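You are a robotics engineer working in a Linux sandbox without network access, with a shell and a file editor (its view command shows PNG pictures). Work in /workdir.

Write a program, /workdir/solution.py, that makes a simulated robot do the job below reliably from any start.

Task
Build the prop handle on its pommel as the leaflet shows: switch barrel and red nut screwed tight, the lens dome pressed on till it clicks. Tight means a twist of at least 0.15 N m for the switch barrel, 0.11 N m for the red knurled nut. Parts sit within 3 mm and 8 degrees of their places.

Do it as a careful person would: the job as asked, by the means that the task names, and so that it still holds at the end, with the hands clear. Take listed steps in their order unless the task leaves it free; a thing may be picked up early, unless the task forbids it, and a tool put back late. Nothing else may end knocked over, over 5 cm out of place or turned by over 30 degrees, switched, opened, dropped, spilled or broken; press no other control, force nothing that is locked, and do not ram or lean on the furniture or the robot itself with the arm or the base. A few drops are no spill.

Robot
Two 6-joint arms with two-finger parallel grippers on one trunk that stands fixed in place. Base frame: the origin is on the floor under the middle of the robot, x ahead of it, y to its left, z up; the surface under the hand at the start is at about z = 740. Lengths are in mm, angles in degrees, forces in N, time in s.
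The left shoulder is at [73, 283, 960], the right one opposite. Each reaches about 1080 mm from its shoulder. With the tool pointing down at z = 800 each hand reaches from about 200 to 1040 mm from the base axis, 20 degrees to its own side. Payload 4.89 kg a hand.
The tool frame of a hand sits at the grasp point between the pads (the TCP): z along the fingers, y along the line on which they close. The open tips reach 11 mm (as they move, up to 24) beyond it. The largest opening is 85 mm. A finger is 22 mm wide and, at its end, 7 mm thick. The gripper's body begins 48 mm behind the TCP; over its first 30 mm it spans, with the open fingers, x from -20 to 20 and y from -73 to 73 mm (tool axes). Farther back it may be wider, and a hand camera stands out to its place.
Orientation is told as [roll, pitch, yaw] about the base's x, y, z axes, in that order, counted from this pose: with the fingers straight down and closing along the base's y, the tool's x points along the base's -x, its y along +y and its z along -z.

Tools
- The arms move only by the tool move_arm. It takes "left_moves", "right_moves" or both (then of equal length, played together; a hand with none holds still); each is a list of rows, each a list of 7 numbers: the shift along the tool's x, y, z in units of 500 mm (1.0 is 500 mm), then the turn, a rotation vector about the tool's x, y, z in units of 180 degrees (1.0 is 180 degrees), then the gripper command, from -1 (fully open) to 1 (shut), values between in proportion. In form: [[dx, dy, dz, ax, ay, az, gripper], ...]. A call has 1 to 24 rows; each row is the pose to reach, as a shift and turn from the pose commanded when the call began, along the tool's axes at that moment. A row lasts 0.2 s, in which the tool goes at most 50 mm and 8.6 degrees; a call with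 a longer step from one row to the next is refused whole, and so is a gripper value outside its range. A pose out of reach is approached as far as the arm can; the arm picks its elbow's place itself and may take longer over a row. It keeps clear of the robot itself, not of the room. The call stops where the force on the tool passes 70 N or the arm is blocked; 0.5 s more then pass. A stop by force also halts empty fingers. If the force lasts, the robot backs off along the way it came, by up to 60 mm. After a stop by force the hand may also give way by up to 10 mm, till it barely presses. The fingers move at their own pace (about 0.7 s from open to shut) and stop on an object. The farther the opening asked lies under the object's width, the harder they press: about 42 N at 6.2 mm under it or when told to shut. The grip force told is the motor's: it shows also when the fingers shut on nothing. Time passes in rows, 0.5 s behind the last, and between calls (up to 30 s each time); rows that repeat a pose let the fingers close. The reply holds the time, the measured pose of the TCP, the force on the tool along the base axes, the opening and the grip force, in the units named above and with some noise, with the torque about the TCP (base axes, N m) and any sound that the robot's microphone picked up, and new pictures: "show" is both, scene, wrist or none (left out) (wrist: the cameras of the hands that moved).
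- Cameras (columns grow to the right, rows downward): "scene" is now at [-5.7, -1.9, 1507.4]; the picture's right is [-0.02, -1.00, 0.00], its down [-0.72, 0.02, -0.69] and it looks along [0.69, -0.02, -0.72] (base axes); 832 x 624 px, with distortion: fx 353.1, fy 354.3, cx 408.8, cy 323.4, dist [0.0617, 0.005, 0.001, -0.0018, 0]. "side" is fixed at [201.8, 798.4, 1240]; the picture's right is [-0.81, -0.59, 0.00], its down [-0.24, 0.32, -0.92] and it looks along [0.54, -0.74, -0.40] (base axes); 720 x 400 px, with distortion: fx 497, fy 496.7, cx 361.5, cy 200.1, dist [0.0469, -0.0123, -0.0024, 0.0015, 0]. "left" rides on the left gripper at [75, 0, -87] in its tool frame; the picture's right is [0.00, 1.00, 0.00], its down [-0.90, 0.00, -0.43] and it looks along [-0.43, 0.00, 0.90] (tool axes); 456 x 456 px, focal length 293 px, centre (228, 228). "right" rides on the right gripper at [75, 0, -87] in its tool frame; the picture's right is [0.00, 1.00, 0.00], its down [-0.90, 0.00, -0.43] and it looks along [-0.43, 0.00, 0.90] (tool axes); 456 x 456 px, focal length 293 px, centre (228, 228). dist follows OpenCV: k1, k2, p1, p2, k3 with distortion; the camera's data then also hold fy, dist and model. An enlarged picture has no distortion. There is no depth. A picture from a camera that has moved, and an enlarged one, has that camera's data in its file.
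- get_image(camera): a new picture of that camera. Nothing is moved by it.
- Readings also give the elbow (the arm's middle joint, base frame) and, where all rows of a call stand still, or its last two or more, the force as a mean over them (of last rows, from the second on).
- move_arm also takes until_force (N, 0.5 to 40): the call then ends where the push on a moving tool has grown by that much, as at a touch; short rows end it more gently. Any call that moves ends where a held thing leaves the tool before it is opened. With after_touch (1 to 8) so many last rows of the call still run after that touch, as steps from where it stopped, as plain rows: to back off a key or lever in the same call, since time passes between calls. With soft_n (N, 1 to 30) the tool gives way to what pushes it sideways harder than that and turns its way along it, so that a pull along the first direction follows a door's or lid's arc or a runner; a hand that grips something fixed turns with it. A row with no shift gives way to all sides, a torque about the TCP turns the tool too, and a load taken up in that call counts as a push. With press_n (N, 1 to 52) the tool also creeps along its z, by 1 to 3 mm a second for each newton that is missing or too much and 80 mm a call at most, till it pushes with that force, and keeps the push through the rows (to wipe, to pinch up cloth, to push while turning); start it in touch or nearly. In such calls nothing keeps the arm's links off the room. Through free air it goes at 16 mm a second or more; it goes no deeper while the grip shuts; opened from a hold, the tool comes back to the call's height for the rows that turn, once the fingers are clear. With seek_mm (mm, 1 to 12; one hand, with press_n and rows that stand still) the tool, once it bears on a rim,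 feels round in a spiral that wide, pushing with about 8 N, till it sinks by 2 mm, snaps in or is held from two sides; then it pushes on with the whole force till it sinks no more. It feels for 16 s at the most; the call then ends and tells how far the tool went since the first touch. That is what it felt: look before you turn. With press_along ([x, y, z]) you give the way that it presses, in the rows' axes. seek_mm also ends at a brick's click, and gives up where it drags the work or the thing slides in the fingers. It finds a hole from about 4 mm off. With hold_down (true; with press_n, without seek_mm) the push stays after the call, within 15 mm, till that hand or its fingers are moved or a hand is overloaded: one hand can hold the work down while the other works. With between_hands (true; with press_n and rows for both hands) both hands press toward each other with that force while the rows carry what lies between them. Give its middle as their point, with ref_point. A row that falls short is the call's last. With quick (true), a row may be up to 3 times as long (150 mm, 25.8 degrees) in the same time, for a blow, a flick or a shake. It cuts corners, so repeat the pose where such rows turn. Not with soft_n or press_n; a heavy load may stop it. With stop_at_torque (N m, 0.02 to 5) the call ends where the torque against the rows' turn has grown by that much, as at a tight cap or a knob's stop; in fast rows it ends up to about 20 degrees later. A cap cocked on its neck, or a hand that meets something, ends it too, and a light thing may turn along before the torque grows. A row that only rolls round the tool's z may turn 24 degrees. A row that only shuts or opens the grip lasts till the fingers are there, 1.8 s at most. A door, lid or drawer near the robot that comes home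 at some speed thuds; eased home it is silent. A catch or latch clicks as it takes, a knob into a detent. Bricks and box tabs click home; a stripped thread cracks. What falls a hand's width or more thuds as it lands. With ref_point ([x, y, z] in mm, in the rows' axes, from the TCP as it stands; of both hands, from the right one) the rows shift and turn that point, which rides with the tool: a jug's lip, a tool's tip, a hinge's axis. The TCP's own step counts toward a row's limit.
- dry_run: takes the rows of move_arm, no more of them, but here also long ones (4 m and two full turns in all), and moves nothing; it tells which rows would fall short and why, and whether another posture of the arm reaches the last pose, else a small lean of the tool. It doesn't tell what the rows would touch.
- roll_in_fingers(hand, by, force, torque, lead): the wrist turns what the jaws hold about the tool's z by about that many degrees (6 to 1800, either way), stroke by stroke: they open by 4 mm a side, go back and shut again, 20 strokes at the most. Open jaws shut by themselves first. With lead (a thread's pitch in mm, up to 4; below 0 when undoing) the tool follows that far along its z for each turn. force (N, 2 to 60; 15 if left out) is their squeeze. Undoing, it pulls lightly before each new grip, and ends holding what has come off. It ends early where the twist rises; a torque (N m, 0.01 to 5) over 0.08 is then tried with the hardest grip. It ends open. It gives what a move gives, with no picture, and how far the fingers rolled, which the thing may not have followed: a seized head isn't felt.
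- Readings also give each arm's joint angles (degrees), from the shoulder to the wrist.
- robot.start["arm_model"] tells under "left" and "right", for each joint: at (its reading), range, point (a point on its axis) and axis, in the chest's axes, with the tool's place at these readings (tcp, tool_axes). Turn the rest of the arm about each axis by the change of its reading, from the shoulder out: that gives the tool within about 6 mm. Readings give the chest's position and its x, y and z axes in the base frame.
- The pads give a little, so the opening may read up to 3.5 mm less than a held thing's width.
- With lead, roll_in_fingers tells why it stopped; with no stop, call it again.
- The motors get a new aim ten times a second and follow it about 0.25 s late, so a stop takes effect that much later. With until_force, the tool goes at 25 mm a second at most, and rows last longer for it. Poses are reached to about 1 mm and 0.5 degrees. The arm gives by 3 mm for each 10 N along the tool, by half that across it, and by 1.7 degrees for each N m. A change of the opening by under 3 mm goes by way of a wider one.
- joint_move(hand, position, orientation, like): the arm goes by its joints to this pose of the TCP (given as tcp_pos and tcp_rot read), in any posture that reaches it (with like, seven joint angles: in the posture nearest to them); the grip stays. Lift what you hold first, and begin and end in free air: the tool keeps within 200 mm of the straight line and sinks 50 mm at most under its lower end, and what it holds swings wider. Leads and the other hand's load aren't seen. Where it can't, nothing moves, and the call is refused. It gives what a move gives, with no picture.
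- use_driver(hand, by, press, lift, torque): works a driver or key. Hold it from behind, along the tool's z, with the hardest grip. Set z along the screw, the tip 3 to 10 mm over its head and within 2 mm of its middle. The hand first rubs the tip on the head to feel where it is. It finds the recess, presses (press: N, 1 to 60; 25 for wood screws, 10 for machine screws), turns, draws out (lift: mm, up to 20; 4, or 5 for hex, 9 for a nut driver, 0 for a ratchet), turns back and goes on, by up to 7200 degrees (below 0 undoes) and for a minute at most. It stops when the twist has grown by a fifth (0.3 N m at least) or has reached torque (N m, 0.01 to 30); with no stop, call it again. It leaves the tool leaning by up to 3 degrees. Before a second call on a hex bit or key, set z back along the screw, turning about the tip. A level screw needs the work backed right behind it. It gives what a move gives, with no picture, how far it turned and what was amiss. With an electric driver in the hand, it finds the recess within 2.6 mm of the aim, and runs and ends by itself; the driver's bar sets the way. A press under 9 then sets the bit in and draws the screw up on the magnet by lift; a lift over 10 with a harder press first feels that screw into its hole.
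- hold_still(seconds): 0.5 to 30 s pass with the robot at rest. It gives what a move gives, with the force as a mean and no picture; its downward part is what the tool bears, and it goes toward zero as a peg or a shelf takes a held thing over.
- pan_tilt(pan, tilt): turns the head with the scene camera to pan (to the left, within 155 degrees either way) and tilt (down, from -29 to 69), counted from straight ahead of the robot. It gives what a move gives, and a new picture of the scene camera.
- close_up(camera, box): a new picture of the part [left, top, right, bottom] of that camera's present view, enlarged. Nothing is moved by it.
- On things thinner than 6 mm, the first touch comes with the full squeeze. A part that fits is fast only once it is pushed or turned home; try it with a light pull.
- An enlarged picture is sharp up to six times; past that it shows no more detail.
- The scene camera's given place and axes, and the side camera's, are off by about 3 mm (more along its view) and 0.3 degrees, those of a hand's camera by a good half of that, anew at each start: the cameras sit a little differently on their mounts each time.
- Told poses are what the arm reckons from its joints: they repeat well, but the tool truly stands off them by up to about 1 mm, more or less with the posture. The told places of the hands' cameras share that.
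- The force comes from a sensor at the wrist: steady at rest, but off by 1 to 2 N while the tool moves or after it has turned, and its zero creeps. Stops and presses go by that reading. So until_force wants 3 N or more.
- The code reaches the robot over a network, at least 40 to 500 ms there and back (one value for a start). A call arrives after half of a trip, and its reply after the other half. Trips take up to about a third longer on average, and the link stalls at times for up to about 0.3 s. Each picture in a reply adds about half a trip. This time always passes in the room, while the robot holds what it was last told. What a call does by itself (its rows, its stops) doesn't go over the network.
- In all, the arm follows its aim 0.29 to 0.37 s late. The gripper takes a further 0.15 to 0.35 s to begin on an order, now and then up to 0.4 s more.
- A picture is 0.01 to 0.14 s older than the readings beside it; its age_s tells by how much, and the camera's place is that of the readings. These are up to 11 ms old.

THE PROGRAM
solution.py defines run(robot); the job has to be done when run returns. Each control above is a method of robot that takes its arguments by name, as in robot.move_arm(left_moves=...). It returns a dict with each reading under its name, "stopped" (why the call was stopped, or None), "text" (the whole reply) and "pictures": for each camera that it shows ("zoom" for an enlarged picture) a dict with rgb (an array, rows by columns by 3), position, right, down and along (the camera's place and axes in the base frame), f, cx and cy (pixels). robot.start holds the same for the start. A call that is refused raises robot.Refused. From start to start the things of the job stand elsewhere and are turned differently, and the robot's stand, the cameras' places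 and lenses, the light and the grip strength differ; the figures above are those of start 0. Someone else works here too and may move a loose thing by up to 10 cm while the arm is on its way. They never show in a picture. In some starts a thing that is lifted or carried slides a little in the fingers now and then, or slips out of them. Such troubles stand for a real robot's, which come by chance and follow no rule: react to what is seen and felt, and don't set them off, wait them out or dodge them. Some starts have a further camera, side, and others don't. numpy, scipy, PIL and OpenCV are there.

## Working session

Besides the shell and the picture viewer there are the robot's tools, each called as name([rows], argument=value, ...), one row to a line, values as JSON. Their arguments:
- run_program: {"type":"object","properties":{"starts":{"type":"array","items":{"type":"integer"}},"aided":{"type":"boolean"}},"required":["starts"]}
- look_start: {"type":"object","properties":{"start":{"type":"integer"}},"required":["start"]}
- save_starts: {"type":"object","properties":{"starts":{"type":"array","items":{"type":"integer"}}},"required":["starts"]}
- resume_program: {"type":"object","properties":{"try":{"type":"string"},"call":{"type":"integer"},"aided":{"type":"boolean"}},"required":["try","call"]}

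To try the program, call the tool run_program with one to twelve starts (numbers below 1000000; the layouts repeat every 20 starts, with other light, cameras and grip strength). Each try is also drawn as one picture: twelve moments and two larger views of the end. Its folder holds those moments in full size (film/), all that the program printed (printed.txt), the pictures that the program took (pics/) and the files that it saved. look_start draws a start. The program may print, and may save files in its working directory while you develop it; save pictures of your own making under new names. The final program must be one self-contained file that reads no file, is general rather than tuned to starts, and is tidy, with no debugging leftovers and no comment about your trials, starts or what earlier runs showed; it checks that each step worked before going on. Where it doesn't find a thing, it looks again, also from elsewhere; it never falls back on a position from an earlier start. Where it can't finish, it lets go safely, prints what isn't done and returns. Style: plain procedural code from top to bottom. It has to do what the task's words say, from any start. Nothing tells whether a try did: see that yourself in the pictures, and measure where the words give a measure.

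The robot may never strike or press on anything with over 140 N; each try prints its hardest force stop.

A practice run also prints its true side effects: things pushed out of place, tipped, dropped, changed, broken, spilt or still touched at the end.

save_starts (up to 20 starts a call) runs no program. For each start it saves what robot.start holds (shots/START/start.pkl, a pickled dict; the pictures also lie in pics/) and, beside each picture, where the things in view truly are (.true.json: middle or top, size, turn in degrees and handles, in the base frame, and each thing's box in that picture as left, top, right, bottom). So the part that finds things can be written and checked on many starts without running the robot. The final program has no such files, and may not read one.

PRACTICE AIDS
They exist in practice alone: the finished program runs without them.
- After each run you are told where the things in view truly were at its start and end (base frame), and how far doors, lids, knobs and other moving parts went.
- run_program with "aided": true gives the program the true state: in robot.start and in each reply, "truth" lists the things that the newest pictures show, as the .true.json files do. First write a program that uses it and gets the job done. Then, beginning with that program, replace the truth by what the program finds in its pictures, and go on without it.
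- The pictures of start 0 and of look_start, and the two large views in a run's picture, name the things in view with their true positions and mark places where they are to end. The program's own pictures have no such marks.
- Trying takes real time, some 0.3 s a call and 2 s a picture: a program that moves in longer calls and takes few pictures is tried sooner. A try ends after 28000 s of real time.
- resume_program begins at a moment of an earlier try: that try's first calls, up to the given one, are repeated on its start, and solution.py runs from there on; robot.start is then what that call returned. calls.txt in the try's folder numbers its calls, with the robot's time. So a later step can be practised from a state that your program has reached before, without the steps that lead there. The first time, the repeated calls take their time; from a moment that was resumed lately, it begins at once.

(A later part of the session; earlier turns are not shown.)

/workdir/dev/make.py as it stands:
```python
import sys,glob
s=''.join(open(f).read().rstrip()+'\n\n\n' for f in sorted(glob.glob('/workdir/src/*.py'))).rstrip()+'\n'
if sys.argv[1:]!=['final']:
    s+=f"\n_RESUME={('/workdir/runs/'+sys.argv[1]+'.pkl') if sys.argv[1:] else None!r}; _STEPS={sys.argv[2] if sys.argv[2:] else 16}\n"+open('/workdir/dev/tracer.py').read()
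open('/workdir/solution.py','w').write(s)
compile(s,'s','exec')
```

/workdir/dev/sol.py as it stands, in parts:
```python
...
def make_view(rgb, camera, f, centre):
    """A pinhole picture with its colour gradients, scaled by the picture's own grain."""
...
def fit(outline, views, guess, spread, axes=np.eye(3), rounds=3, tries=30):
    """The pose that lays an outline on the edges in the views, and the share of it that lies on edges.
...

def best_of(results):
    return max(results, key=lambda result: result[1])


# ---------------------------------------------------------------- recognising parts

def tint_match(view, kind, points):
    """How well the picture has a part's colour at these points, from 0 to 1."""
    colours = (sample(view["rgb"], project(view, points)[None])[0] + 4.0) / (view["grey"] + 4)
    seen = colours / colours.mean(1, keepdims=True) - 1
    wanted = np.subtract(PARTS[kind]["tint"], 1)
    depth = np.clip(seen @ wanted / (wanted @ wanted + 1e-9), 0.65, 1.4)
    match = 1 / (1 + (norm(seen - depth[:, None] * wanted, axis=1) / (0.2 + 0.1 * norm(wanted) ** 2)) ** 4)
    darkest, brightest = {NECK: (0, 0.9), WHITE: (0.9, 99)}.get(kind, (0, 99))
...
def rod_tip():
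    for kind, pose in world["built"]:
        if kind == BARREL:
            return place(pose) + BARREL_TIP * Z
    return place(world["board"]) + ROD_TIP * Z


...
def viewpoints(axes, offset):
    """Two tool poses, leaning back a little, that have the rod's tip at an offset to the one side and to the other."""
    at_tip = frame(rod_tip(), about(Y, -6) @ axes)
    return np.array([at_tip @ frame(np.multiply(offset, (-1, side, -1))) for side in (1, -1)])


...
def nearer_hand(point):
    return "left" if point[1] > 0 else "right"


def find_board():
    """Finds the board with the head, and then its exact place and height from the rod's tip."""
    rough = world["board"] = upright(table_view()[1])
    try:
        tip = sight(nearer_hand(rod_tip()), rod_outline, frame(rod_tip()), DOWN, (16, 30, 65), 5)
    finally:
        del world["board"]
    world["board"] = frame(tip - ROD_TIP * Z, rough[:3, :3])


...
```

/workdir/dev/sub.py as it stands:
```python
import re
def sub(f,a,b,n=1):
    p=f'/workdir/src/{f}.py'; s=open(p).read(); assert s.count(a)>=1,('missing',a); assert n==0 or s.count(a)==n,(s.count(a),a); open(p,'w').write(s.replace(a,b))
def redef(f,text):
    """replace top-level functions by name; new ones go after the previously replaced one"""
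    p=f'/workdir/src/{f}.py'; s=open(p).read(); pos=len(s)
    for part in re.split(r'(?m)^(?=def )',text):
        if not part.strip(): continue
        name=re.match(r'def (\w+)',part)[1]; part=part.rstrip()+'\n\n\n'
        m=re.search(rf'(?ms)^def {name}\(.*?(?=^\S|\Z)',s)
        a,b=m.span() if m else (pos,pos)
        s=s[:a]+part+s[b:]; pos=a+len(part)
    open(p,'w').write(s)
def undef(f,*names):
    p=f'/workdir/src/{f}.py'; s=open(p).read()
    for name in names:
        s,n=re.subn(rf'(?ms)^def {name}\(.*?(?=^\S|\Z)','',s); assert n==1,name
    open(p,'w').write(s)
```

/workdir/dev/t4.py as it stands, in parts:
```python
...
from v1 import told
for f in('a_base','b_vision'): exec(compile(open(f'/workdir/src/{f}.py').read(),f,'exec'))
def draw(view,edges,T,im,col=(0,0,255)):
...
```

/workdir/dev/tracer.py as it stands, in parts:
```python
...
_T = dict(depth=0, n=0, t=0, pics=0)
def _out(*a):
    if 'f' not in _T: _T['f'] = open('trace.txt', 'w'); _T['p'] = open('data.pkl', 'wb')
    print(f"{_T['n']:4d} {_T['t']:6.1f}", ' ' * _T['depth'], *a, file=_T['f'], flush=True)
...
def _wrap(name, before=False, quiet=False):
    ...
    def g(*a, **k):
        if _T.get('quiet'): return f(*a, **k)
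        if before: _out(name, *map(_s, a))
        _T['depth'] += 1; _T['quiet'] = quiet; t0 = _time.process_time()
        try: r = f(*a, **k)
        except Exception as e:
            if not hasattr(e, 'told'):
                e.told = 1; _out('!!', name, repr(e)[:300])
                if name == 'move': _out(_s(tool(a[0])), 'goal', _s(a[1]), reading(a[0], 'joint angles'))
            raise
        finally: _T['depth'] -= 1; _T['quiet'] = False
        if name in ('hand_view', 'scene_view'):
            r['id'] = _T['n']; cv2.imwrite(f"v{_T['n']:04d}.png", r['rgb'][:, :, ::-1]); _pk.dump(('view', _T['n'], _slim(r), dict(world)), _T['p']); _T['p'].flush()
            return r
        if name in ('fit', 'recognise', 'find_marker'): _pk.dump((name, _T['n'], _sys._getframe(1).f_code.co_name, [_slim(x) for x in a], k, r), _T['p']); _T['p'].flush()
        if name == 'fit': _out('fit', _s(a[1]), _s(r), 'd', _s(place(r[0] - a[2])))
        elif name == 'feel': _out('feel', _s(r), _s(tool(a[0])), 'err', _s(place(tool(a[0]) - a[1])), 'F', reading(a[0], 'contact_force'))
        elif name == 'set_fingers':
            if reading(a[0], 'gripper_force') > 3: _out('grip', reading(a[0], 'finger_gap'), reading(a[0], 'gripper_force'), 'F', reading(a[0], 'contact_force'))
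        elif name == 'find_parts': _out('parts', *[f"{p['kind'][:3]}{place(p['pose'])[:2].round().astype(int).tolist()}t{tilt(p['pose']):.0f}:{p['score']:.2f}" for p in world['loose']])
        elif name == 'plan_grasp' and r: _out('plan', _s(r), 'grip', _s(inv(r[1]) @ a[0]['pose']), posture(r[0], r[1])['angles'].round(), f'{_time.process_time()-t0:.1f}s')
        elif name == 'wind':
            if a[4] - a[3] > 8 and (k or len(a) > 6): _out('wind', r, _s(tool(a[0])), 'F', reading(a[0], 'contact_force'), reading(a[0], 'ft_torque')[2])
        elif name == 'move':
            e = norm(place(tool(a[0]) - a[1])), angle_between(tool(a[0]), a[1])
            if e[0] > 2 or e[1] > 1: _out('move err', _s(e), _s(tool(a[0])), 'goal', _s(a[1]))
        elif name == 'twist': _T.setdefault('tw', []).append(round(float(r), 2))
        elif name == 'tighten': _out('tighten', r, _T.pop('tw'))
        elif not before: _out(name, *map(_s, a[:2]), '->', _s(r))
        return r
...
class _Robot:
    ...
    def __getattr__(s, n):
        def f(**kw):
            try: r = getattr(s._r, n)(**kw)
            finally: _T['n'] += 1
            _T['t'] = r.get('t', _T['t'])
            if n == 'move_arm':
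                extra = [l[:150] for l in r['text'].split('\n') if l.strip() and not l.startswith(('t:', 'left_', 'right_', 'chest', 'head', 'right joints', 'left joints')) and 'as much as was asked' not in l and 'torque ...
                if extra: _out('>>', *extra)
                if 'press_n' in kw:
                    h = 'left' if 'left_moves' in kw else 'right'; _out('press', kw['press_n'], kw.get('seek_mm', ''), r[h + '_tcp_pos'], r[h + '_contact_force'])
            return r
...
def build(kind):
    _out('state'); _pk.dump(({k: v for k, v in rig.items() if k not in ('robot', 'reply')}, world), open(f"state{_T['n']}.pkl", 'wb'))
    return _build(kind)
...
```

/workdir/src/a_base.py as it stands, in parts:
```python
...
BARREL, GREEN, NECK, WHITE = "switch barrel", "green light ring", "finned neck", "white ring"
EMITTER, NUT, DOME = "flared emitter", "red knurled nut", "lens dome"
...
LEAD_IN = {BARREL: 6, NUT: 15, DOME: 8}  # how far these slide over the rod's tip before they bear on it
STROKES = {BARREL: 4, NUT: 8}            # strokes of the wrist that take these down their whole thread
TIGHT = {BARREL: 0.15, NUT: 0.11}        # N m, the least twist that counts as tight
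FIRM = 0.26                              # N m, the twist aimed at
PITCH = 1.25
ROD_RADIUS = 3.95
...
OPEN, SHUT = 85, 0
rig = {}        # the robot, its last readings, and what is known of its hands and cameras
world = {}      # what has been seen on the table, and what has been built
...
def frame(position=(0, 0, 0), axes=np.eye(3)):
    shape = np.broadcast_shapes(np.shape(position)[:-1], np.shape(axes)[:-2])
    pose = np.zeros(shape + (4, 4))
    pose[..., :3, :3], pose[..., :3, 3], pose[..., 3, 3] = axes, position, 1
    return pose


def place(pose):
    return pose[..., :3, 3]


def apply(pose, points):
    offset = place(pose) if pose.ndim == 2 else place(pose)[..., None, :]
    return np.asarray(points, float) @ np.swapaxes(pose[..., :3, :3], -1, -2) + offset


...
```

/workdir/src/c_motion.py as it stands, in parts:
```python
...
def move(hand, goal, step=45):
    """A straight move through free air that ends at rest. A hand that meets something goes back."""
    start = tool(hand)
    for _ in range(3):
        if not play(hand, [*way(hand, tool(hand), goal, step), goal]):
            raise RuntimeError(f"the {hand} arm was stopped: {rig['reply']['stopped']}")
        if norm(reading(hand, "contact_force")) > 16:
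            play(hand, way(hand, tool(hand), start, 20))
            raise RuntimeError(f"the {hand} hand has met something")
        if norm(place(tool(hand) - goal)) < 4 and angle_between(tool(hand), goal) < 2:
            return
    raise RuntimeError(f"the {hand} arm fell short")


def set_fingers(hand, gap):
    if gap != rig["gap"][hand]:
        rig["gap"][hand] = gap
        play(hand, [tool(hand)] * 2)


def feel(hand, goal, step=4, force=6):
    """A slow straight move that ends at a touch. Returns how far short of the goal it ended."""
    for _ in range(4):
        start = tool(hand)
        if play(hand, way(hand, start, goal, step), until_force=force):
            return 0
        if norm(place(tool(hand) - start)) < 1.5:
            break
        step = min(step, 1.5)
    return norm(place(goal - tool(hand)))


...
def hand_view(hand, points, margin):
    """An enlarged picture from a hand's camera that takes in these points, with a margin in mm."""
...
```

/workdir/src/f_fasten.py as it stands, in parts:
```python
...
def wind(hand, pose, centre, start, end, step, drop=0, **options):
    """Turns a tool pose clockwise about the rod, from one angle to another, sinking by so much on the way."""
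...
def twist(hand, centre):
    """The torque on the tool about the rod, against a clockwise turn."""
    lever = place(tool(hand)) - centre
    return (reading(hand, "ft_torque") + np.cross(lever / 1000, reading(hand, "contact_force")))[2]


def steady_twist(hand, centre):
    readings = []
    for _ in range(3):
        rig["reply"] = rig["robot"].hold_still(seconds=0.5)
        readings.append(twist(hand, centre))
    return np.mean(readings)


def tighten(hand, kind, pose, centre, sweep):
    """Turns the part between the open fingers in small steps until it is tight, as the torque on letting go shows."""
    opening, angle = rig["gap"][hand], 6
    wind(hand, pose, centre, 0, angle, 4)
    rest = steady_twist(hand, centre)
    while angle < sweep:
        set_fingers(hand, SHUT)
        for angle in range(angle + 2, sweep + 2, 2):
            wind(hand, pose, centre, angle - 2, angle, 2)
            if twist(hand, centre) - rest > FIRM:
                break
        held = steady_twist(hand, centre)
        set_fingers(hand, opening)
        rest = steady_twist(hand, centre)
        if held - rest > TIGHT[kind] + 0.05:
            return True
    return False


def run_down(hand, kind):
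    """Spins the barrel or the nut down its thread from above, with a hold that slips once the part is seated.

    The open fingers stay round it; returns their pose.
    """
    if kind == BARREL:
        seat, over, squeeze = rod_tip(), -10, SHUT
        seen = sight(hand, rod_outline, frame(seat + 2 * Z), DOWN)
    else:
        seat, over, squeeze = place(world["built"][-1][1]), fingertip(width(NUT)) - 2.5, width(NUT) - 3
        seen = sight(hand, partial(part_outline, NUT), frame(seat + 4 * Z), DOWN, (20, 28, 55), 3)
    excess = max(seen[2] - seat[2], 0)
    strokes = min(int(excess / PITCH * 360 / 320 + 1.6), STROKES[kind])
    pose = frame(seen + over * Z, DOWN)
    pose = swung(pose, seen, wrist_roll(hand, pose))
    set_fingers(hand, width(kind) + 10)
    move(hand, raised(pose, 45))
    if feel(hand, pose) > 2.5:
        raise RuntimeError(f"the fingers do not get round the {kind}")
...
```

```bash
cd /workdir; head -14 runs/015_start20/trace.txt | cut -c1-200; head -14 runs/015_start28/trace.txt | cut -c1-200;  grep -E 'build|wind|tighten|run_down|reach_in|!!|>>|err \(|put_down|marker' runs/015_start28/trace.txt | cut -c1-260 | head -90
```

```text
   0    0.0  start
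   1    0.0  fit (#None) (<1.0 -0.9 0.4 t0.0 y0> 0.92) d [ 0.99 -0.93  0.37]
   3    2.4  fit (#None) (<1.0 -0.9 0.4 t0.0 y0> 0.91) d [ 0.98 -0.94  0.37]
   4    2.4  fit (#None) (<-1.5 -0.3 -2.3 t0.1 y0> 0.93) d [-1.5  -0.3  -2.35]
   6    5.7  fit (#None) (<-1.5 -0.3 -2.3 t0.1 y0> 0.90) d [-1.5  -0.3  -2.34]
  10    7.3  fit (#10) (<799.1 3.5 739.7 t0.5 y-0> 0.86) d [ 1.13 -0.47 -0.33]
  14   14.5  fit (#12 #14) (<803.6 7.4 899.0 t0.0 y-0> 0.03) d [4.44 3.87 0.13]
  15   14.5  fit (#None) (<1.0 -0.9 0.4 t0.0 y-0> 0.93) d [ 0.98 -0.93  0.39]
  16   18.9  move err (2.15 0.54) <481.1 321.2 1288.6 t0.4v y180> goal <480.0 320.0 1290.0 t0.0v y180>
  17   18.9  fit (#None) (<1.0 -0.9 0.4 t0.0 y0> 0.90) d [ 0.97 -0.93  0.37]
  18   18.9  fit (#None) (<-1.5 -0.3 -2.3 t0.1 y0> 0.90) d [-1.49 -0.3  -2.35]
  20   20.8  fit (#None) (<-1.5 -0.3 -2.3 t0.1 y0> 0.90) d [-1.5  -0.3  -2.34]
  24   22.3  fit (#24) (<799.1 3.5 739.7 t0.5 y-0> 0.86) d [ 1.14 -0.47 -0.34]
  25   27.5  move err (3.36 0.47) <808.4 36.0 962.9 t5.8v y-180> goal <808.3 33.5 965.2 t6.0v y180>
   0    0.0  start
   1    0.0  fit (#None) (<1.7 -0.5 1.5 t0.0 y0> 0.94) d [ 1.7  -0.49  1.48]
   3    2.5  fit (#None) (<1.7 -0.5 1.5 t0.0 y0> 0.94) d [ 1.7  -0.49  1.5 ]
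   4    2.5  fit (#None) (<1.4 0.3 0.1 t0.0 y0> 0.92) d [1.4  0.26 0.15]
   6    5.4  fit (#None) (<1.4 0.2 0.1 t0.0 y0> 0.90) d [1.41 0.25 0.14]
  10    6.7  fit (#10) (<726.4 1.4 742.1 t0.2 y0> 0.88) d [-1.63 -0.64  2.14]
  14   12.3  fit (#12 #14) (<727.4 -6.2 900.8 t0.0 y0> 0.17) d [ 1.06 -7.57 -0.58]
  15   12.3  fit (#None) (<1.7 -0.5 1.5 t0.0 y0> 0.96) d [ 1.69 -0.5   1.48]
  17   16.1  fit (#None) (<1.7 -0.5 1.5 t0.0 y0> 0.94) d [ 1.69 -0.48  1.51]
  18   16.1  fit (#None) (<1.4 0.2 0.2 t0.0 y0> 0.91) d [1.4  0.24 0.15]
  20   17.5  fit (#None) (<1.4 0.2 0.2 t0.0 y0> 0.90) d [1.4  0.24 0.16]
  24   18.7  fit (#24) (<726.4 1.4 742.2 t0.2 y0> 0.88) d [-1.64 -0.63  2.15]
  28   24.4  fit (#26 #28) (<738.7 -2.3 897.5 t0.0 y0> 0.61) d [12.31 -3.67 -3.8 ]
  28   24.4  clear_hands
  33   29.1  build belt collar
  54   77.1    find_marker #54 belt collar -> (<737.4 -1.5 782.0 t0.5 y-90> 0.77)
  54   77.1  build leather grip ring
  76  111.5  build brass spacer
  98  144.1  build leather grip ring
 118  174.5  build brass spacer
 127  192.3     move err (2.01 0.06) <747.2 23.8 944.2 t6.0v y170> goal <748.8 25.0 944.3 t6.0v y170>
 139  207.9  build leather grip ring
 148  224.9     move err (2.36 0.28) <746.2 24.2 945.2 t6.0v y170> goal <748.5 24.3 945.6 t6.0v y170>
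 161  241.9  build brass spacer
 163  247.7    move err (2.77 0.41) <478.2 320.2 1287.9 t0.3v y-180> goal <480.0 320.0 1290.0 t0.0v y180>
 184  280.0  build leather grip ring
 192  297.3     move err (2.83 0.59) <754.0 23.1 947.9 t6.1v y160> goal <752.8 20.8 946.7 t6.1v y160>
 204  311.5  build blue guard
 206  316.8    move err (2.44 0.42) <479.7 321.0 1287.8 t0.4v y180> goal <480.0 320.0 1290.0 t0.0v y180>
 226  346.4  build switch barrel
 229  350.1    find_marker #229 switch barrel -> (<868.1 35.9 763.4 t58.9 y-85> 0)
 234  358.7   put_down right <576.8 0.3 820.7 t72.6v y170>
 246  383.0    find_marker #246 switch barrel -> (<594.0 -2.7 769.3 t0.0 y-57> 0.50)
 248  385.0    find_marker #248 switch barrel -> (<594.2 -2.6 769.3 t0.0 y-56> 0.37)
 265  414.8    wind None <738.1 -1.8 991.5 t0.4v y37> F [-3.   0.7  1.9] 0.03
 267  418.3    move err (3.55 0.00) <738.1 -1.8 1039.8 t0.4v y37> goal <738.1 -1.8 1043.3 t0.4v y37>
 267  418.3   run_down right switch barrel
 279  442.3    wind None <738.1 -2.4 993.2 t0.3v y42> F [-6.2  2.5 -6.2] 0.04
 285  455.7    wind None <738.2 -2.0 991.8 t0.0v y42> F [-7.   2.7 -3.2] 0.03
 291  469.3    wind None <738.3 -2.0 990.1 t0.0v y42> F [-7.1  2.6 -6.2] 0.05
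 297  482.6    wind None <738.7 -1.9 988.8 t0.1v y42> F [-8.2  2.5 -3.7] 0.05
 303  490.9    find_marker #303 switch barrel -> (<738.1 -1.8 908.5 t0.2 y155> 0)
 305  493.9    find_marker #305 switch barrel -> (<738.0 -1.6 908.3 t0.2 y-113> 0.55)
 305  493.9   reach_in 46
 340  543.3   tighten False [0.04, 0.03, 0.03, 0.03, 0.05, 0.02, 0.05, 0.01, -0.02, -0.01, -0.04, -0.03, -0.02, -0.05, 0.01, -0.06, -0.0, -0.01, -0.09, -0.09, -0.05, -0.08, -0.09, -0.06, -0.09, -0.03, -0.03, -0.08, -0.11, -0.07, -0.07, -0.1, -0.08, -0.1, -0.16
 341  544.9   run_down right switch barrel
 353  565.8    wind None <738.1 -2.0 988.8 t0.1v y42> F [-6.5  1.5 -6.2] 0.08
 359  579.3    wind None <738.1 -1.9 988.3 t0.1v y42> F [-6.3  1.4 -6. ] 0.08
 365  587.7    find_marker #365 switch barrel -> (<738.1 -1.8 908.1 t0.2 y-153> 0.61)
 365  587.7   reach_in 46
 408  649.0   tighten False [0.08, 0.01, 0.08, 0.04, -0.03, -0.04, -0.05, 0.01, 0.03, 0.04, 0.04, 0.1, 0.11, 0.13, 0.16, 0.18, 0.13, 0.17, 0.21, 0.28, 0.17, 0.13, 0.11, 0.01, 0.02, 0.04, 0.24, 0.17, 0.22, 0.22, 0.17, 0.28, 0.33, 0.24, 0.19, 0.13, 0.09, 0.07, 0
 409  650.6   run_down right switch barrel
 421  671.8    wind None <738.1 -2.0 989.2 t0.1v y42> F [-5.8  2.4 -5.5] 0.08
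 427  685.2    wind None <738.0 -2.0 988.1 t0.0v y42> F [-6.   2.3 -6. ] 0.05
 433  693.4    find_marker #433 switch barrel -> (<738.2 -1.9 908.1 t0.2 y-143> 0.20)
 435  696.3    find_marker #435 switch barrel -> (<738.0 -1.7 907.7 t0.2 y172> 0.44)
 435  696.3   reach_in 46
 483  765.3   tighten True [0.08, 0.03, 0.05, 0.04, 0.0, 0.0, 0.0, 0.13, 0.08, 0.19, 0.25, 0.31, 0.2, 0.14, 0.1, -0.04, -0.05, -0.03, 0.29, 0.14, 0.11, 0.05, -0.08, -0.06, -0.07, 0.33, 0.21, 0.16, 0.11, -0.03, -0.03, -0.04, 0.32, 0.19, 0.15, 0.13, -0.07, -0.05
 484  766.9  build green light ring
 506  803.3  build finned neck
 527  835.6  build white ring
 549  870.2  build flared emitter
 571  904.1  build red knurled nut
 591  934.5    move err (3.75 0.00) <734.2 -3.5 1039.6 t13.0v y-160> goal <734.2 -3.5 1043.3 t13.0v y-160>
 591  934.5   run_down right red knurled nut
 602  954.2    wind None <738.1 -2.2 1011.0 t0.1v y42> F [-6.9  2.8 -6.8] 0.04
 608  967.9    wind None <738.0 -1.8 1010.6 t0.3v y42> F [-6.6  2.2 -3.1] 0.07
 614  981.4    wind None <738.1 -1.9 1008.9 t0.4v y42> F [-7.2  2.6 -5.8] 0.07
 620  994.7    wind None <738.3 -2.2 1007.8 t0.1v y42> F [-7.3  2.3 -6. ] 0.06
 626 1008.4    wind None <737.7 -2.1 1007.0 t0.3v y42> F [-6.   1.8 -1.8] 0.07
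 632 1021.7    wind None <737.9 -2.3 1005.9 t0.1v y42> F [-7.2  2.  -5.5] 0.08
 638 1035.9    wind None <738.3 -1.8 1004.6 t0.0v y42> F [-6.9  2.6 -4.6] 0.07
 644 1049.4    wind None <738.2 -1.8 1004.0 t0.4v y42> F [-7.1  2.  -5.9] 0.09
 685 1107.9   tighten False [0.04, 0.02, 0.07, 0.05, 0.07, 0.05, 0.06, 0.04, 0.07, 0.05, 0.08, 0.06, 0.07, 0.05, 0.09, 0.05, 0.01, 0.0, -0.0, 0.1, 0.1, 0.16, 0.18, 0.19, 0.23, 0.18, 0.2, 0.16, 0.17, 0.11, 0.12, 0.11, 0.08, 0.12, 0.11, 0.18, 0.2, 0.2, 0.17, 0.1
 688 1111.6   run_down right red knurled nut
 698 1130.2    wind None <738.4 -2.1 1004.3 t0.3v y42> F [-6.3  3.2 -6. ] 0.13
 704 1143.3    wind None <738.7 -2.0 1003.8 t0.2v y42> F [-7.5  3.3 -6.8] 0.14
 745 1201.8   tighten False [0.13, 0.02, 0.14, 0.03, 0.0, 0.0, 0.0, 0.15, 0.14, 0.11, 0.13, 0.09, 0.08, 0.07, 0.11, 0.14, 0.18, 0.22, 0.21, 0.11, 0.15, 0.14, 0.14, 0.08, 0.1, 0.05, 0.12, 0.16, 0.2, 0.2, 0.22, 0.14, 0.16, 0.17, 0.14, 0.13, 0.11, 0.02, 0.02, 0.0
 748 1205.4   run_down right red knurled nut
 758 1222.8    wind None <738.1 -1.8 1005.1 t0.1v y42> F [-5.3  2.2 -6.4] 0.07
 764 1236.0    wind None <738.4 -1.9 1004.0 t0.1v y42> F [-6.1  2.6 -6.3] 0.07
 770 1249.6    wind None <737.8 -2.2 1003.7 t0.1v y42> F [-5.6  2.3 -6.1] 0.07
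 811 1307.9   tighten False [0.07, 0.05, 0.07, 0.04, 0.07, 0.03, 0.03, 0.02, 0.02, 0.11, 0.17, 0.18, 0.23, 0.18, 0.19, 0.14, 0.14, 0.13, 0.11, 0.06, 0.09, 0.16, 0.14, 0.19, 0.21, 0.2, 0.18, 0.13, 0.15, 0.13, 0.11, 0.1, 0.11, 0.15, 0.19, 0.16, 0.14, 0.11, 0.13,
 814 1311.4   run_down right red knurled nut
 824 1328.9    wind None <737.7 -2.4 1004.3 t0.2v y42> F [-6.3  2.1 -6.2] 0.08
 830 1342.2    wind None <738.3 -1.8 1004.3 t0.1v y42> F [-7.2  3.  -6.2] 0.1
 871 1400.6   tighten False [0.08, 0.04, 0.1, 0.04, -0.0, 0.01, 0.01, 0.04, 0.06, 0.09, 0.14, 0.17, 0.21, 0.17, 0.17, 0.12, 0.12, 0.11, 0.09, 0.03, 0.08, 0.14, 0.16, 0.18, 0.17, 0.18, 0.18, 0.18, 0.13, 0.12, 0.1, 0.05, 0.1, 0.15, 0.12, 0.1, 0.12, 0.0, 0.0, 0.0
 874 1404.1   !! build RuntimeError('the red knurled nut does not get tight')
 879 1408.5  build red knurled nut
 879 1408.5   run_down right red knurled nut
 880 1413.0    move err (2.67 0.32) <752.2 24.8 1052.7 t5.7v y180> goal <752.8 25.7 1055.1 t6.0v y180>
 889 1429.0    wind None <738.6 -2.0 1003.2 t0.2v y42> F [-7.2  3.5 -5.8] 0.08
 895 1443.2    wind None <738.3 -2.2 1004.2 t0.2v y42> F [-7.6  2.7 -6.4] 0.11
 936 1501.6   tighten False [0.08, 0.02, 0.11, 0.02, 0.02, 0.01, -0.0, 0.1, 0.1, 0.03, 0.08, 0.12, 0.17, 0.19, 0.2, 0.19, 0.19, 0.12, 0.11, 0.13, 0.1, 0.03, 0.07, 0.11, 0.18, 0.22, 0.24, 0.18, 0.17, 0.16, 0.16, 0.12, 0.1, 0.07, 0.07, 0.07, 0.07, 0.01, 0.02, 0.
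 939 1505.1   run_down right red knurled nut
 949 1522.3    wind None <738.0 -1.8 1004.1 t0.2v y42> F [-6.3  2.9 -5.9] 0.09
 955 1535.7    wind None <738.0 -2.3 1003.4 t0.3v y42> F [-6.   2.4 -6. ] 0.08
 996 1594.5   tighten False [0.09, 0.0, 0.08, -0.0, -0.03, -0.03, -0.02, 0.12, 0.11, 0.1, 0.04, 0.04, 0.07, 0.12, 0.17, 0.22, 0.17, 0.17, 0.1, 0.12, 0.11, 0.1, 0.06, 0.06, 0.09, 0.11, 0.16, 0.19, 0.19, 0.11, 0.12, 0.12, 0.12, 0.1, 0.1, 0.1, 0.09, 0.02, 0.02, 0
 999 1598.0   run_down right red knurled nut
1009 1615.4    wind None <738.2 -2.1 1003.9 t0.1v y42> F [-6.5  2.6 -5.4] 0.12
1015 1628.7    wind None <738.8 -1.3 1004.3 t0.1v y42> F [-6.1  3.1 -5.5] 0.13
1056 1684.8   tighten False [0.12, 0.02, 0.14, 0.04, -0.0, 0.0, -0.01, 0.18, 0.16, 0.13, 0.13, 0.09, 0.04, 0.07, 0.13, 0.18, 0.2, 0.21, 0.2, 0.17, 0.16, 0.12, 0.14, 0.12, 0.05, 0.12, 0.13, 0.18, 0.22, 0.21, 0.21, 0.19, 0.15, 0.15, 0.13, 0.13, 0.12, 0.01, 0.02,
1059 1688.3   run_down right red knurled nut
1069 1706.1    wind None <738.3 -2.0 1003.1 t0.1v y42> F [-6.7  2.1 -6.3] 0.1
```

```bash
cd /workdir && grep -m3 'grip ' runs/015_start28/trace.txt | cut -c1-150; grep -m2 ' grip [0-9]' runs/015_start28/trace.txt; awk '$1>=226 && $1<=266' runs/015_start28/trace.txt | cut -c1-200; cat dev/mont.py dev/dv.py; python dev/mont.py dev/o1.png runs/015_start20/v0012.png runs/015_start20/v0014.png runs/015_start28/v0012.png runs/015_start28/v0014.png
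```

```text
  33   29.1    plan (left <923.2 301.0 763.0 t0.0v y-147> True) grip <0.0 0.0 19.7 t0.0v y-0> [  1.   0.   0. -32.] 0.0s
  36   44.5    plan (left <926.0 301.4 763.0 t0.0v y-148> True) grip <0.0 0.0 19.7 t0.0v y-0> [  1.   0.   0. -31.] 0.0s
  39   52.6    grip 35.9 20.5 F [-0.2 -0.6 -0.4]
  39   52.6    grip 35.9 20.5 F [-0.2 -0.6 -0.4]
  61   89.8    grip 32.7 21.2 F [-1.   0.1 -0.3]
 226  346.4    fit (#226) (<737.5 -2.0 884.4 t0.1 y0> 0.73) d [-1.13  0.35  1.02]
 226  346.4  state
 226  346.4  build switch barrel
 226  346.4   pick (switch barrel <867.6 35.8 763.0 t60.3 y-90> 0.52)
 226  346.4    plan (right <900.3 31.9 802.5 t15.7v y-177> False) grip <39.9 -0.0 32.4 t72.0v y-87> [19. 14.  7. 15.] 0.1s
 229  350.1    recognise #229 switch barrel -> (<868.1 35.9 763.4 t58.9 y-85> 0.62)
 229  350.1    recognise #229 switch barrel -> (<868.2 35.9 763.4 t58.9 y-85> 0.61)
 229  350.1    find_marker #229 switch barrel -> (<868.1 35.9 763.4 t58.9 y-85> 0)
 229  350.1    plan (right <899.9 31.7 803.7 t16.8v y-177> False) grip <39.9 -0.0 32.4 t72.0v y-110> [19. 16.  6. 15.] 0.1s
 231  355.4    feel 0 <899.5 31.7 803.3 t17.0v y-177> err [-0.36  0.01 -0.35] F [-0.1  0.2  0.1]
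 232  356.9    grip 7.3 20.6 F [0.  0.1 0.2]
 233  358.7   look_in_hand right
 234  358.7    fit (#234) (<867.5 35.6 809.9 t59.8 y-48> 0.61) d [-0.8  -0.34  1.65]
 234  358.7    fit (#234) (<867.4 35.5 810.0 t60.0 y-48> 0.61) d [-0.9  -0.39  1.8 ]
 234  358.7   put_down right <576.8 0.3 820.7 t72.6v y170>
 238  368.3    feel 0 <576.9 0.7 825.0 t72.5v y171> err [0.08 0.36 0.34] F [ 0.2  0.  -0.9]
 240  371.7    feel 4.60 <577.1 -0.3 818.2 t72.8v y170> err [ 0.28 -0.64  4.54] F [ 0.3 -0.2  0.9]
 242  375.3   pick (switch barrel <594.1 -3.4 770.9 t0.2 y-50> 2)
 242  375.3    plan (right <593.9 -3.5 832.4 t0.2v y-80> True) grip <0.0 -0.0 61.4 t0.0v y-30> [ 27.   0.  -0. -73.] 0.1s
 246  383.0    recognise #246 switch barrel -> (<594.0 -2.7 769.3 t0.0 y10> 0.57)
 246  383.0    recognise #246 switch barrel -> (<594.0 -2.7 769.3 t0.0 y10> 0.57)
 246  383.0    find_marker #246 switch barrel -> (<594.0 -2.7 769.3 t0.0 y-57> 0.50)
 246  383.0    plan (right <594.0 -2.7 850.4 t0.0v y-87> True) grip <-0.0 0.0 81.1 t0.0v y-30> [ 27.   0.   0. -67.] 0.0s
 248  385.0    recognise #248 switch barrel -> (<594.2 -2.6 769.3 t0.0 y3> 0.57)
 248  385.0    recognise #248 switch barrel -> (<594.2 -2.6 769.3 t0.0 y3> 0.57)
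 248  385.0    find_marker #248 switch barrel -> (<594.2 -2.6 769.3 t0.0 y-56> 0.37)
 248  385.0    plan (right <594.2 -2.6 850.4 t0.0v y-86> True) grip <0.0 0.0 81.1 t0.0v y-30> [ 27.   0.   0. -68.] 0.0s
 250  389.9    feel 0 <593.9 -2.5 849.9 t0.2v y-86> err [-0.29  0.15 -0.54] F [0.  0.  0.2]
 251  391.7    grip 7.6 20.8 F [0.  0.  0.1]
 252  393.4   thread_on right
 252  393.4    line_up right
 258  402.5     fit (#256 #258) (<738.2 -2.3 898.5 t0.0 y-0> 0.70) d [-0.51  0.02  0.92]
 258  402.5     look_in_hand right
 259  402.5      fit (#259) (<716.3 -26.5 935.7 t5.9 y154> 0.54) d [-0.31  0.26  0.33]
 259  402.5      fit (#259) (<716.3 -26.4 935.8 t5.9 y154> 0.54) d [-0.33  0.28  0.43]
 263  409.9    feel 0 <738.5 -2.1 992.0 t0.2v y126> err [0.5  0.05 2.44] F [ 0.3 -0.6  3.7]
 264  411.4    press 6  [738.5, -2.2, 992.0] [0.6, -0.9, 3.7]
 265  414.8     press 6  [738.1, -1.8, 991.5] [-3.0, 0.7, 1.9]
 265  414.8    wind None <738.1 -1.8 991.5 t0.4v y37> F [-3.   0.7  1.9] 0.03
import sys,cv2,numpy as np,os
def mont(ims,out,cols=4,size=None):
    h=max(i.shape[0] for i in ims); w=max(i.shape[1] for i in ims)
    if size: 
        ims=[cv2.resize(i,None,fx=size/max(i.shape[:2]),fy=size/max(i.shape[:2]),interpolation=cv2.INTER_AREA) for i in ims]
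        h=max(i.shape[0] for i in ims); w=max(i.shape[1] for i in ims)
    rows=(len(ims)+cols-1)//cols
    M=np.zeros((rows*h,cols*w,3),np.uint8)
    for k,i in enumerate(ims): M[k//cols*h:k//cols*h+i.shape[0],k%cols*w:k%cols*w+i.shape[1]]=i
    cv2.imwrite(out,M)
if __name__=='__main__':
    ims=[]
    for f in sys.argv[3:]:
        i=cv2.imread(f); cv2.putText(i,os.path.basename(f)[:-4],(4,18),0,0.6,(0,255,255),1); ims.append(i)
    mont(ims,'/tmp/m.png',int(sys.argv[1]),int(sys.argv[2]))
import os; os.environ['OPENBLAS_NUM_THREADS']='1'
import sys,time; sys.path.insert(0,'/workdir/dev')
from util import *
for _f in sorted(glob.glob('/workdir/src/*.py')): exec(compile(open(_f).read(),_f,'exec'))
cv2.setNumThreads(1); np.set_printoptions(precision=2,suppress=True,linewidth=200)
def bright(view): return np.ascontiguousarray((255*(view['rgb'][:,:,::-1]/255.)**.7).astype(np.uint8))
def draw(view,edges,T,im=None,col=(0,0,255),r=10):
    if im is None: im=bright(view)
    E=edges(apply(inv(T),view['camera'][:3,3]))
    for u in project(view,apply(T,E[:,:3])):
        if abs(u).max()<5000: cv2.circle(im,(int(round(u[0]*16)),int(round(u[1]*16))),r,col,-1,cv2.LINE_AA,4)
    return im
def revive(v): return make_view(v['rgb'],v['camera'],v['f'],v['centre']+.5)Traceback (most recent call last):
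  File "/workdir/dev/mont.py", line 15, in <module>
    mont(ims,'/tmp/m.png',int(sys.argv[1]),int(sys.argv[2]))
                          ~~~^^^^^^^^^^^^^
ValueError: invalid literal for int() with base 10: 'dev/o1.png'
```

```bash
cd /workdir && python dev/mont.py 4 330 runs/015_start20/v0012.png runs/015_start20/v0014.png runs/015_start28/v0012.png runs/015_start28/v0014.png
```

```text
(no output)
```

View /tmp/m.png

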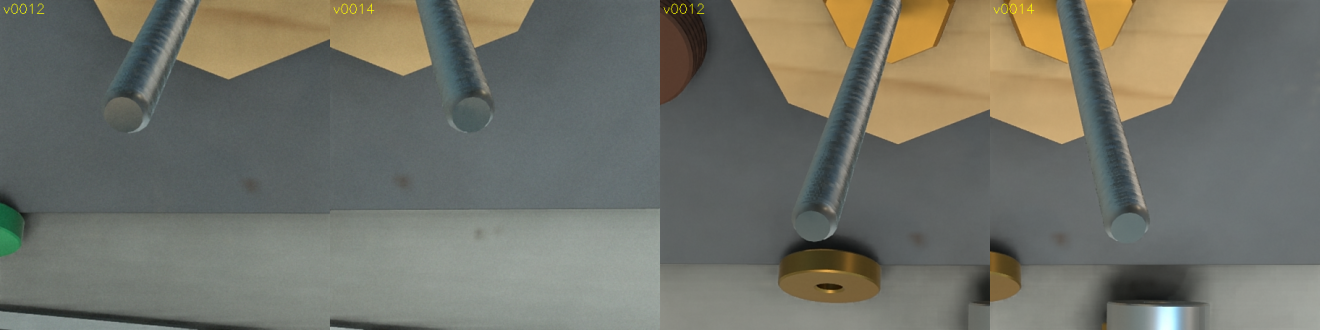

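```bash
cd /workdir/dev && python - <<'E'
from sub import *
redef('d_look','''
def sight(hand, outline, guess, axes, offset=(12, 28, 50), slack=6):
    """The place of something at the rod's tip, from two viewpoints. slack: how far the guess may be off."""
    views = []
    for go, pose in zip((travel, move), viewpoints(axes, offset)):
        go(hand, pose)
        views.append(hand_view(hand, apply(guess, outline(1000 * Z + X)[:, :3]), 8 + 1.3 * slack))
    found, score = search(outline, views, guess, slack)
    if score < 0.3:
        raise RuntimeError("the rod's tip is not in sight")
    return place(found)
''')
sub('d_look','DOWN, (16, 30, 65), 5)','DOWN, (16, 30, 65), 18)')
redef('b_vision','''
def best_of(results):
    return max(results, key=lambda result: result[1])

def search(outline, views, guess, slack):
    """Fits an upright outline from guesses farther and farther out, until one fits well."""
    results = []
    for shift in sorted(product(range(-slack, slack + 1, 6), repeat=3), key=norm):
        results.append(fit(outline, views, frame(shift) @ guess, (2, 2, 2, 0.1, 0.1, 0), rounds=4, tries=60))
        if results[-1][1] > 0.48:
            break
    return best_of(results)
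''')
sub('f_fasten','DOWN, (20, 28, 55), 3)','DOWN, (20, 28, 55))')
sub('a_base','''STROKES = {BARREL: 4, NUT: 8} ''','''STROKES = {BARREL: 5, NUT: 9} ''')
sub('a_base','''FIRM = 0.26                              # N m, the twist aimed at
''','')
redef('f_fasten','''
def tighten(hand, kind, pose, centre, sweep):
    """Turns the part between the open fingers in small steps. True if its twist rose safely over the tight one.

    The sensor's zero creeps, so it is taken with open fingers both before and after.
    """
    opening, angle = rig["gap"][hand], 6
    wind(hand, pose, centre, 0, angle, 4)
    zero = steady_twist(hand, centre)
    while angle < sweep:
        set_fingers(hand, SHUT)
        last = peak = zero
        while angle < sweep and peak - zero < TIGHT[kind] + 0.11:
            wind(hand, pose, centre, angle, angle + 3, 4)
            angle, peak, last = angle + 3, max(peak, (last + twist(hand, centre)) / 2), twist(hand, centre)
        set_fingers(hand, opening)
        before, zero = zero, steady_twist(hand, centre)
        if peak - max(before, zero) > TIGHT[kind] + 0.04:
            return True
    return False
''')
sub('f_fasten','''    for _ in range(4):
        hand = nearer_hand(rod_tip())''','''    for _ in range(3):
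        hand = nearer_hand(rod_tip())''')
sub('f_fasten','46','45',2)
p='tracer.py'; s=open(p).read()
s=s.replace("""            _T['t'] = r.get('t', _T['t'])
""","""            _T['t'] = r.get('t', _T['t'])
            if _T['t'] - _T.get('since', _T['t']) > 520: raise TimeoutError('step takes too long')
""")
s=s.replace("""    _out('state'); _pk.dump""","""    if _T.get('done') != world['done']: _T['done'] = world['done']; _T['since'] = _T['t']
    _out('state'); _pk.dump""")
s=s.replace("if e[0] > 2 or e[1] > 1:","if e[0] > 3.9 or e[1] > 1.5:")
open(p,'w').write(s)
E
cat > t8.py <<'E'
from dv import *
def load(run):
    out=[]
    with open(f'/workdir/runs/{run}/data.pkl','rb') as f:
        while True:
            try: out.append(pickle.load(f))
            except EOFError: return out
def vw(run,v): return make_view(np.ascontiguousarray(cv2.imread(f'/workdir/runs/{run}/v{v["id"]:04d}.png')[:,:,::-1]),v['camera'],v['f'],v['centre']+.5)
if __name__=='__main__':
  for run in ['015_start20','015_start28','012_start2','012_start6']:
    for d in [d for d in load(run) if d[0]=='fit' and d[2]=='sight'][:3]:
        views=[vw(run,v) for v in d[3][1]]; t0=time.time(); g=d[3][2]
        T,s=search(rod_outline,views,g,18); dt=time.time()-t0
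        R=[fit(rod_outline, views, frame(sh) @ g, (2, 2, 2, 0.1, 0.1, 0), rounds=4, tries=60) for sh in product(range(-18,19,6),repeat=3)]
        wrong=[(round(float(sc),2),place(P-T).round(1).tolist()) for P,sc in R if norm(place(P-T))>1.2]
        print(run,d[1],place(T),round(s,2),'%.1fs'%dt,len(R)-len(wrong),sorted(wrong)[-2:])
E
python t8.py
```

```text
015_start20 14 [788.85  -1.69 899.63] 0.51 0.4s 6 [(0.3, [7.9, 3.3, -17.7]), (0.3, [7.9, 3.3, -17.6])]
015_start20 28 [788.89  -1.83 898.86] 0.55 0.3s 7 [(0.31, [7.4, 3.3, -16.6]), (0.31, [7.4, 3.3, -16.6])]
015_start20 42 [789.12  -1.88 898.38] 0.49 0.3s 6 [(0.4, [1.2, 0.5, -3.3]), (0.41, [1.2, 0.5, -3.2])]
015_start28 14 [738.41  -2.36 897.95] 0.6 0.6s 9 [(0.3, [-0.1, -0.1, -16.9]), (0.48, [-0.7, 0.3, 1.1])]
015_start28 28 [738.65  -2.3  897.59] 0.61 1.0s 8 [(0.33, [3.5, 1.1, -6.1]), (0.36, [-2.4, 1.0, 4.1])]
015_start28 45 [737.77  -1.92 898.81] 0.6 0.0s 6 [(0.41, [-17.2, -13.7, 0.8]), (0.42, [-17.7, -14.6, 2.9])]
012_start2 14 [687.83 -52.55 898.89] 0.4 15.6s 3 [(0.39, [-0.1, 0.0, 1.6]), (0.39, [1.0, 0.4, -0.5])]
012_start2 31 [687.96 -52.65 898.66] 0.71 0.1s 6 [(0.43, [0.4, 0.9, 2.0]), (0.47, [-18.1, 22.3, 16.0])]
012_start2 63 [688.72 -51.92 898.2 ] 0.61 0.1s 10 [(0.24, [6.6, -14.5, 16.9]), (0.25, [-0.2, -0.3, -9.8])]
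012_start6 14 [637.66  47.28 898.54] 0.58 0.2s 7 [(0.26, [0.0, -0.1, -14.0]), (0.33, [3.3, 1.4, -6.1])]
012_start6 31 [637.38  47.58 898.95] 0.69 0.0s 4 [(0.31, [-0.0, 0.0, -11.8]), (0.33, [1.6, 2.3, -4.6])]
012_start6 51 [637.52  47.24 898.94] 0.55 0.0s 6 [(0.29, [-0.0, 0.0, -9.1]), (0.3, [-0.0, 0.0, -6.3])]
```

```bash
cd /workdir/dev && python - <<'E'
from sub import *
redef('b_vision','''
def search(outline, views, guess, slack):
    """Fits an upright outline from guesses farther and farther out, until one fits well."""
    fit_from, results = partial(fit, outline, views, spread=(2, 2, 2, 0.1, 0.1, 0), rounds=4, tries=60), []
    for shift in sorted(product(range(-slack, slack + 1, 6), repeat=3), key=norm):
        results.append(fit_from(frame(shift) @ guess))
        if results[-1][1] > 0.5:
            break
    return best_of(results + [fit_from(best_of(results)[0])])
''')
E
cd .. && python dev/make.py
cat > dev/rep.sh <<'E'
for r in "$@"; do echo "== $r"; grep -E 'tighten|!!|>>|err \(|put_down|Error|reach_in|press_dome|press [0-9]+ 3|feel [1-9]' /workdir/runs/$r/trace.txt | cut -c1-${W:-210} | head -${N:-30}; grep -m1 ' grip [0-9]' /workdir/runs/$r/trace.txt; done
E
```

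```text
(no output)
```

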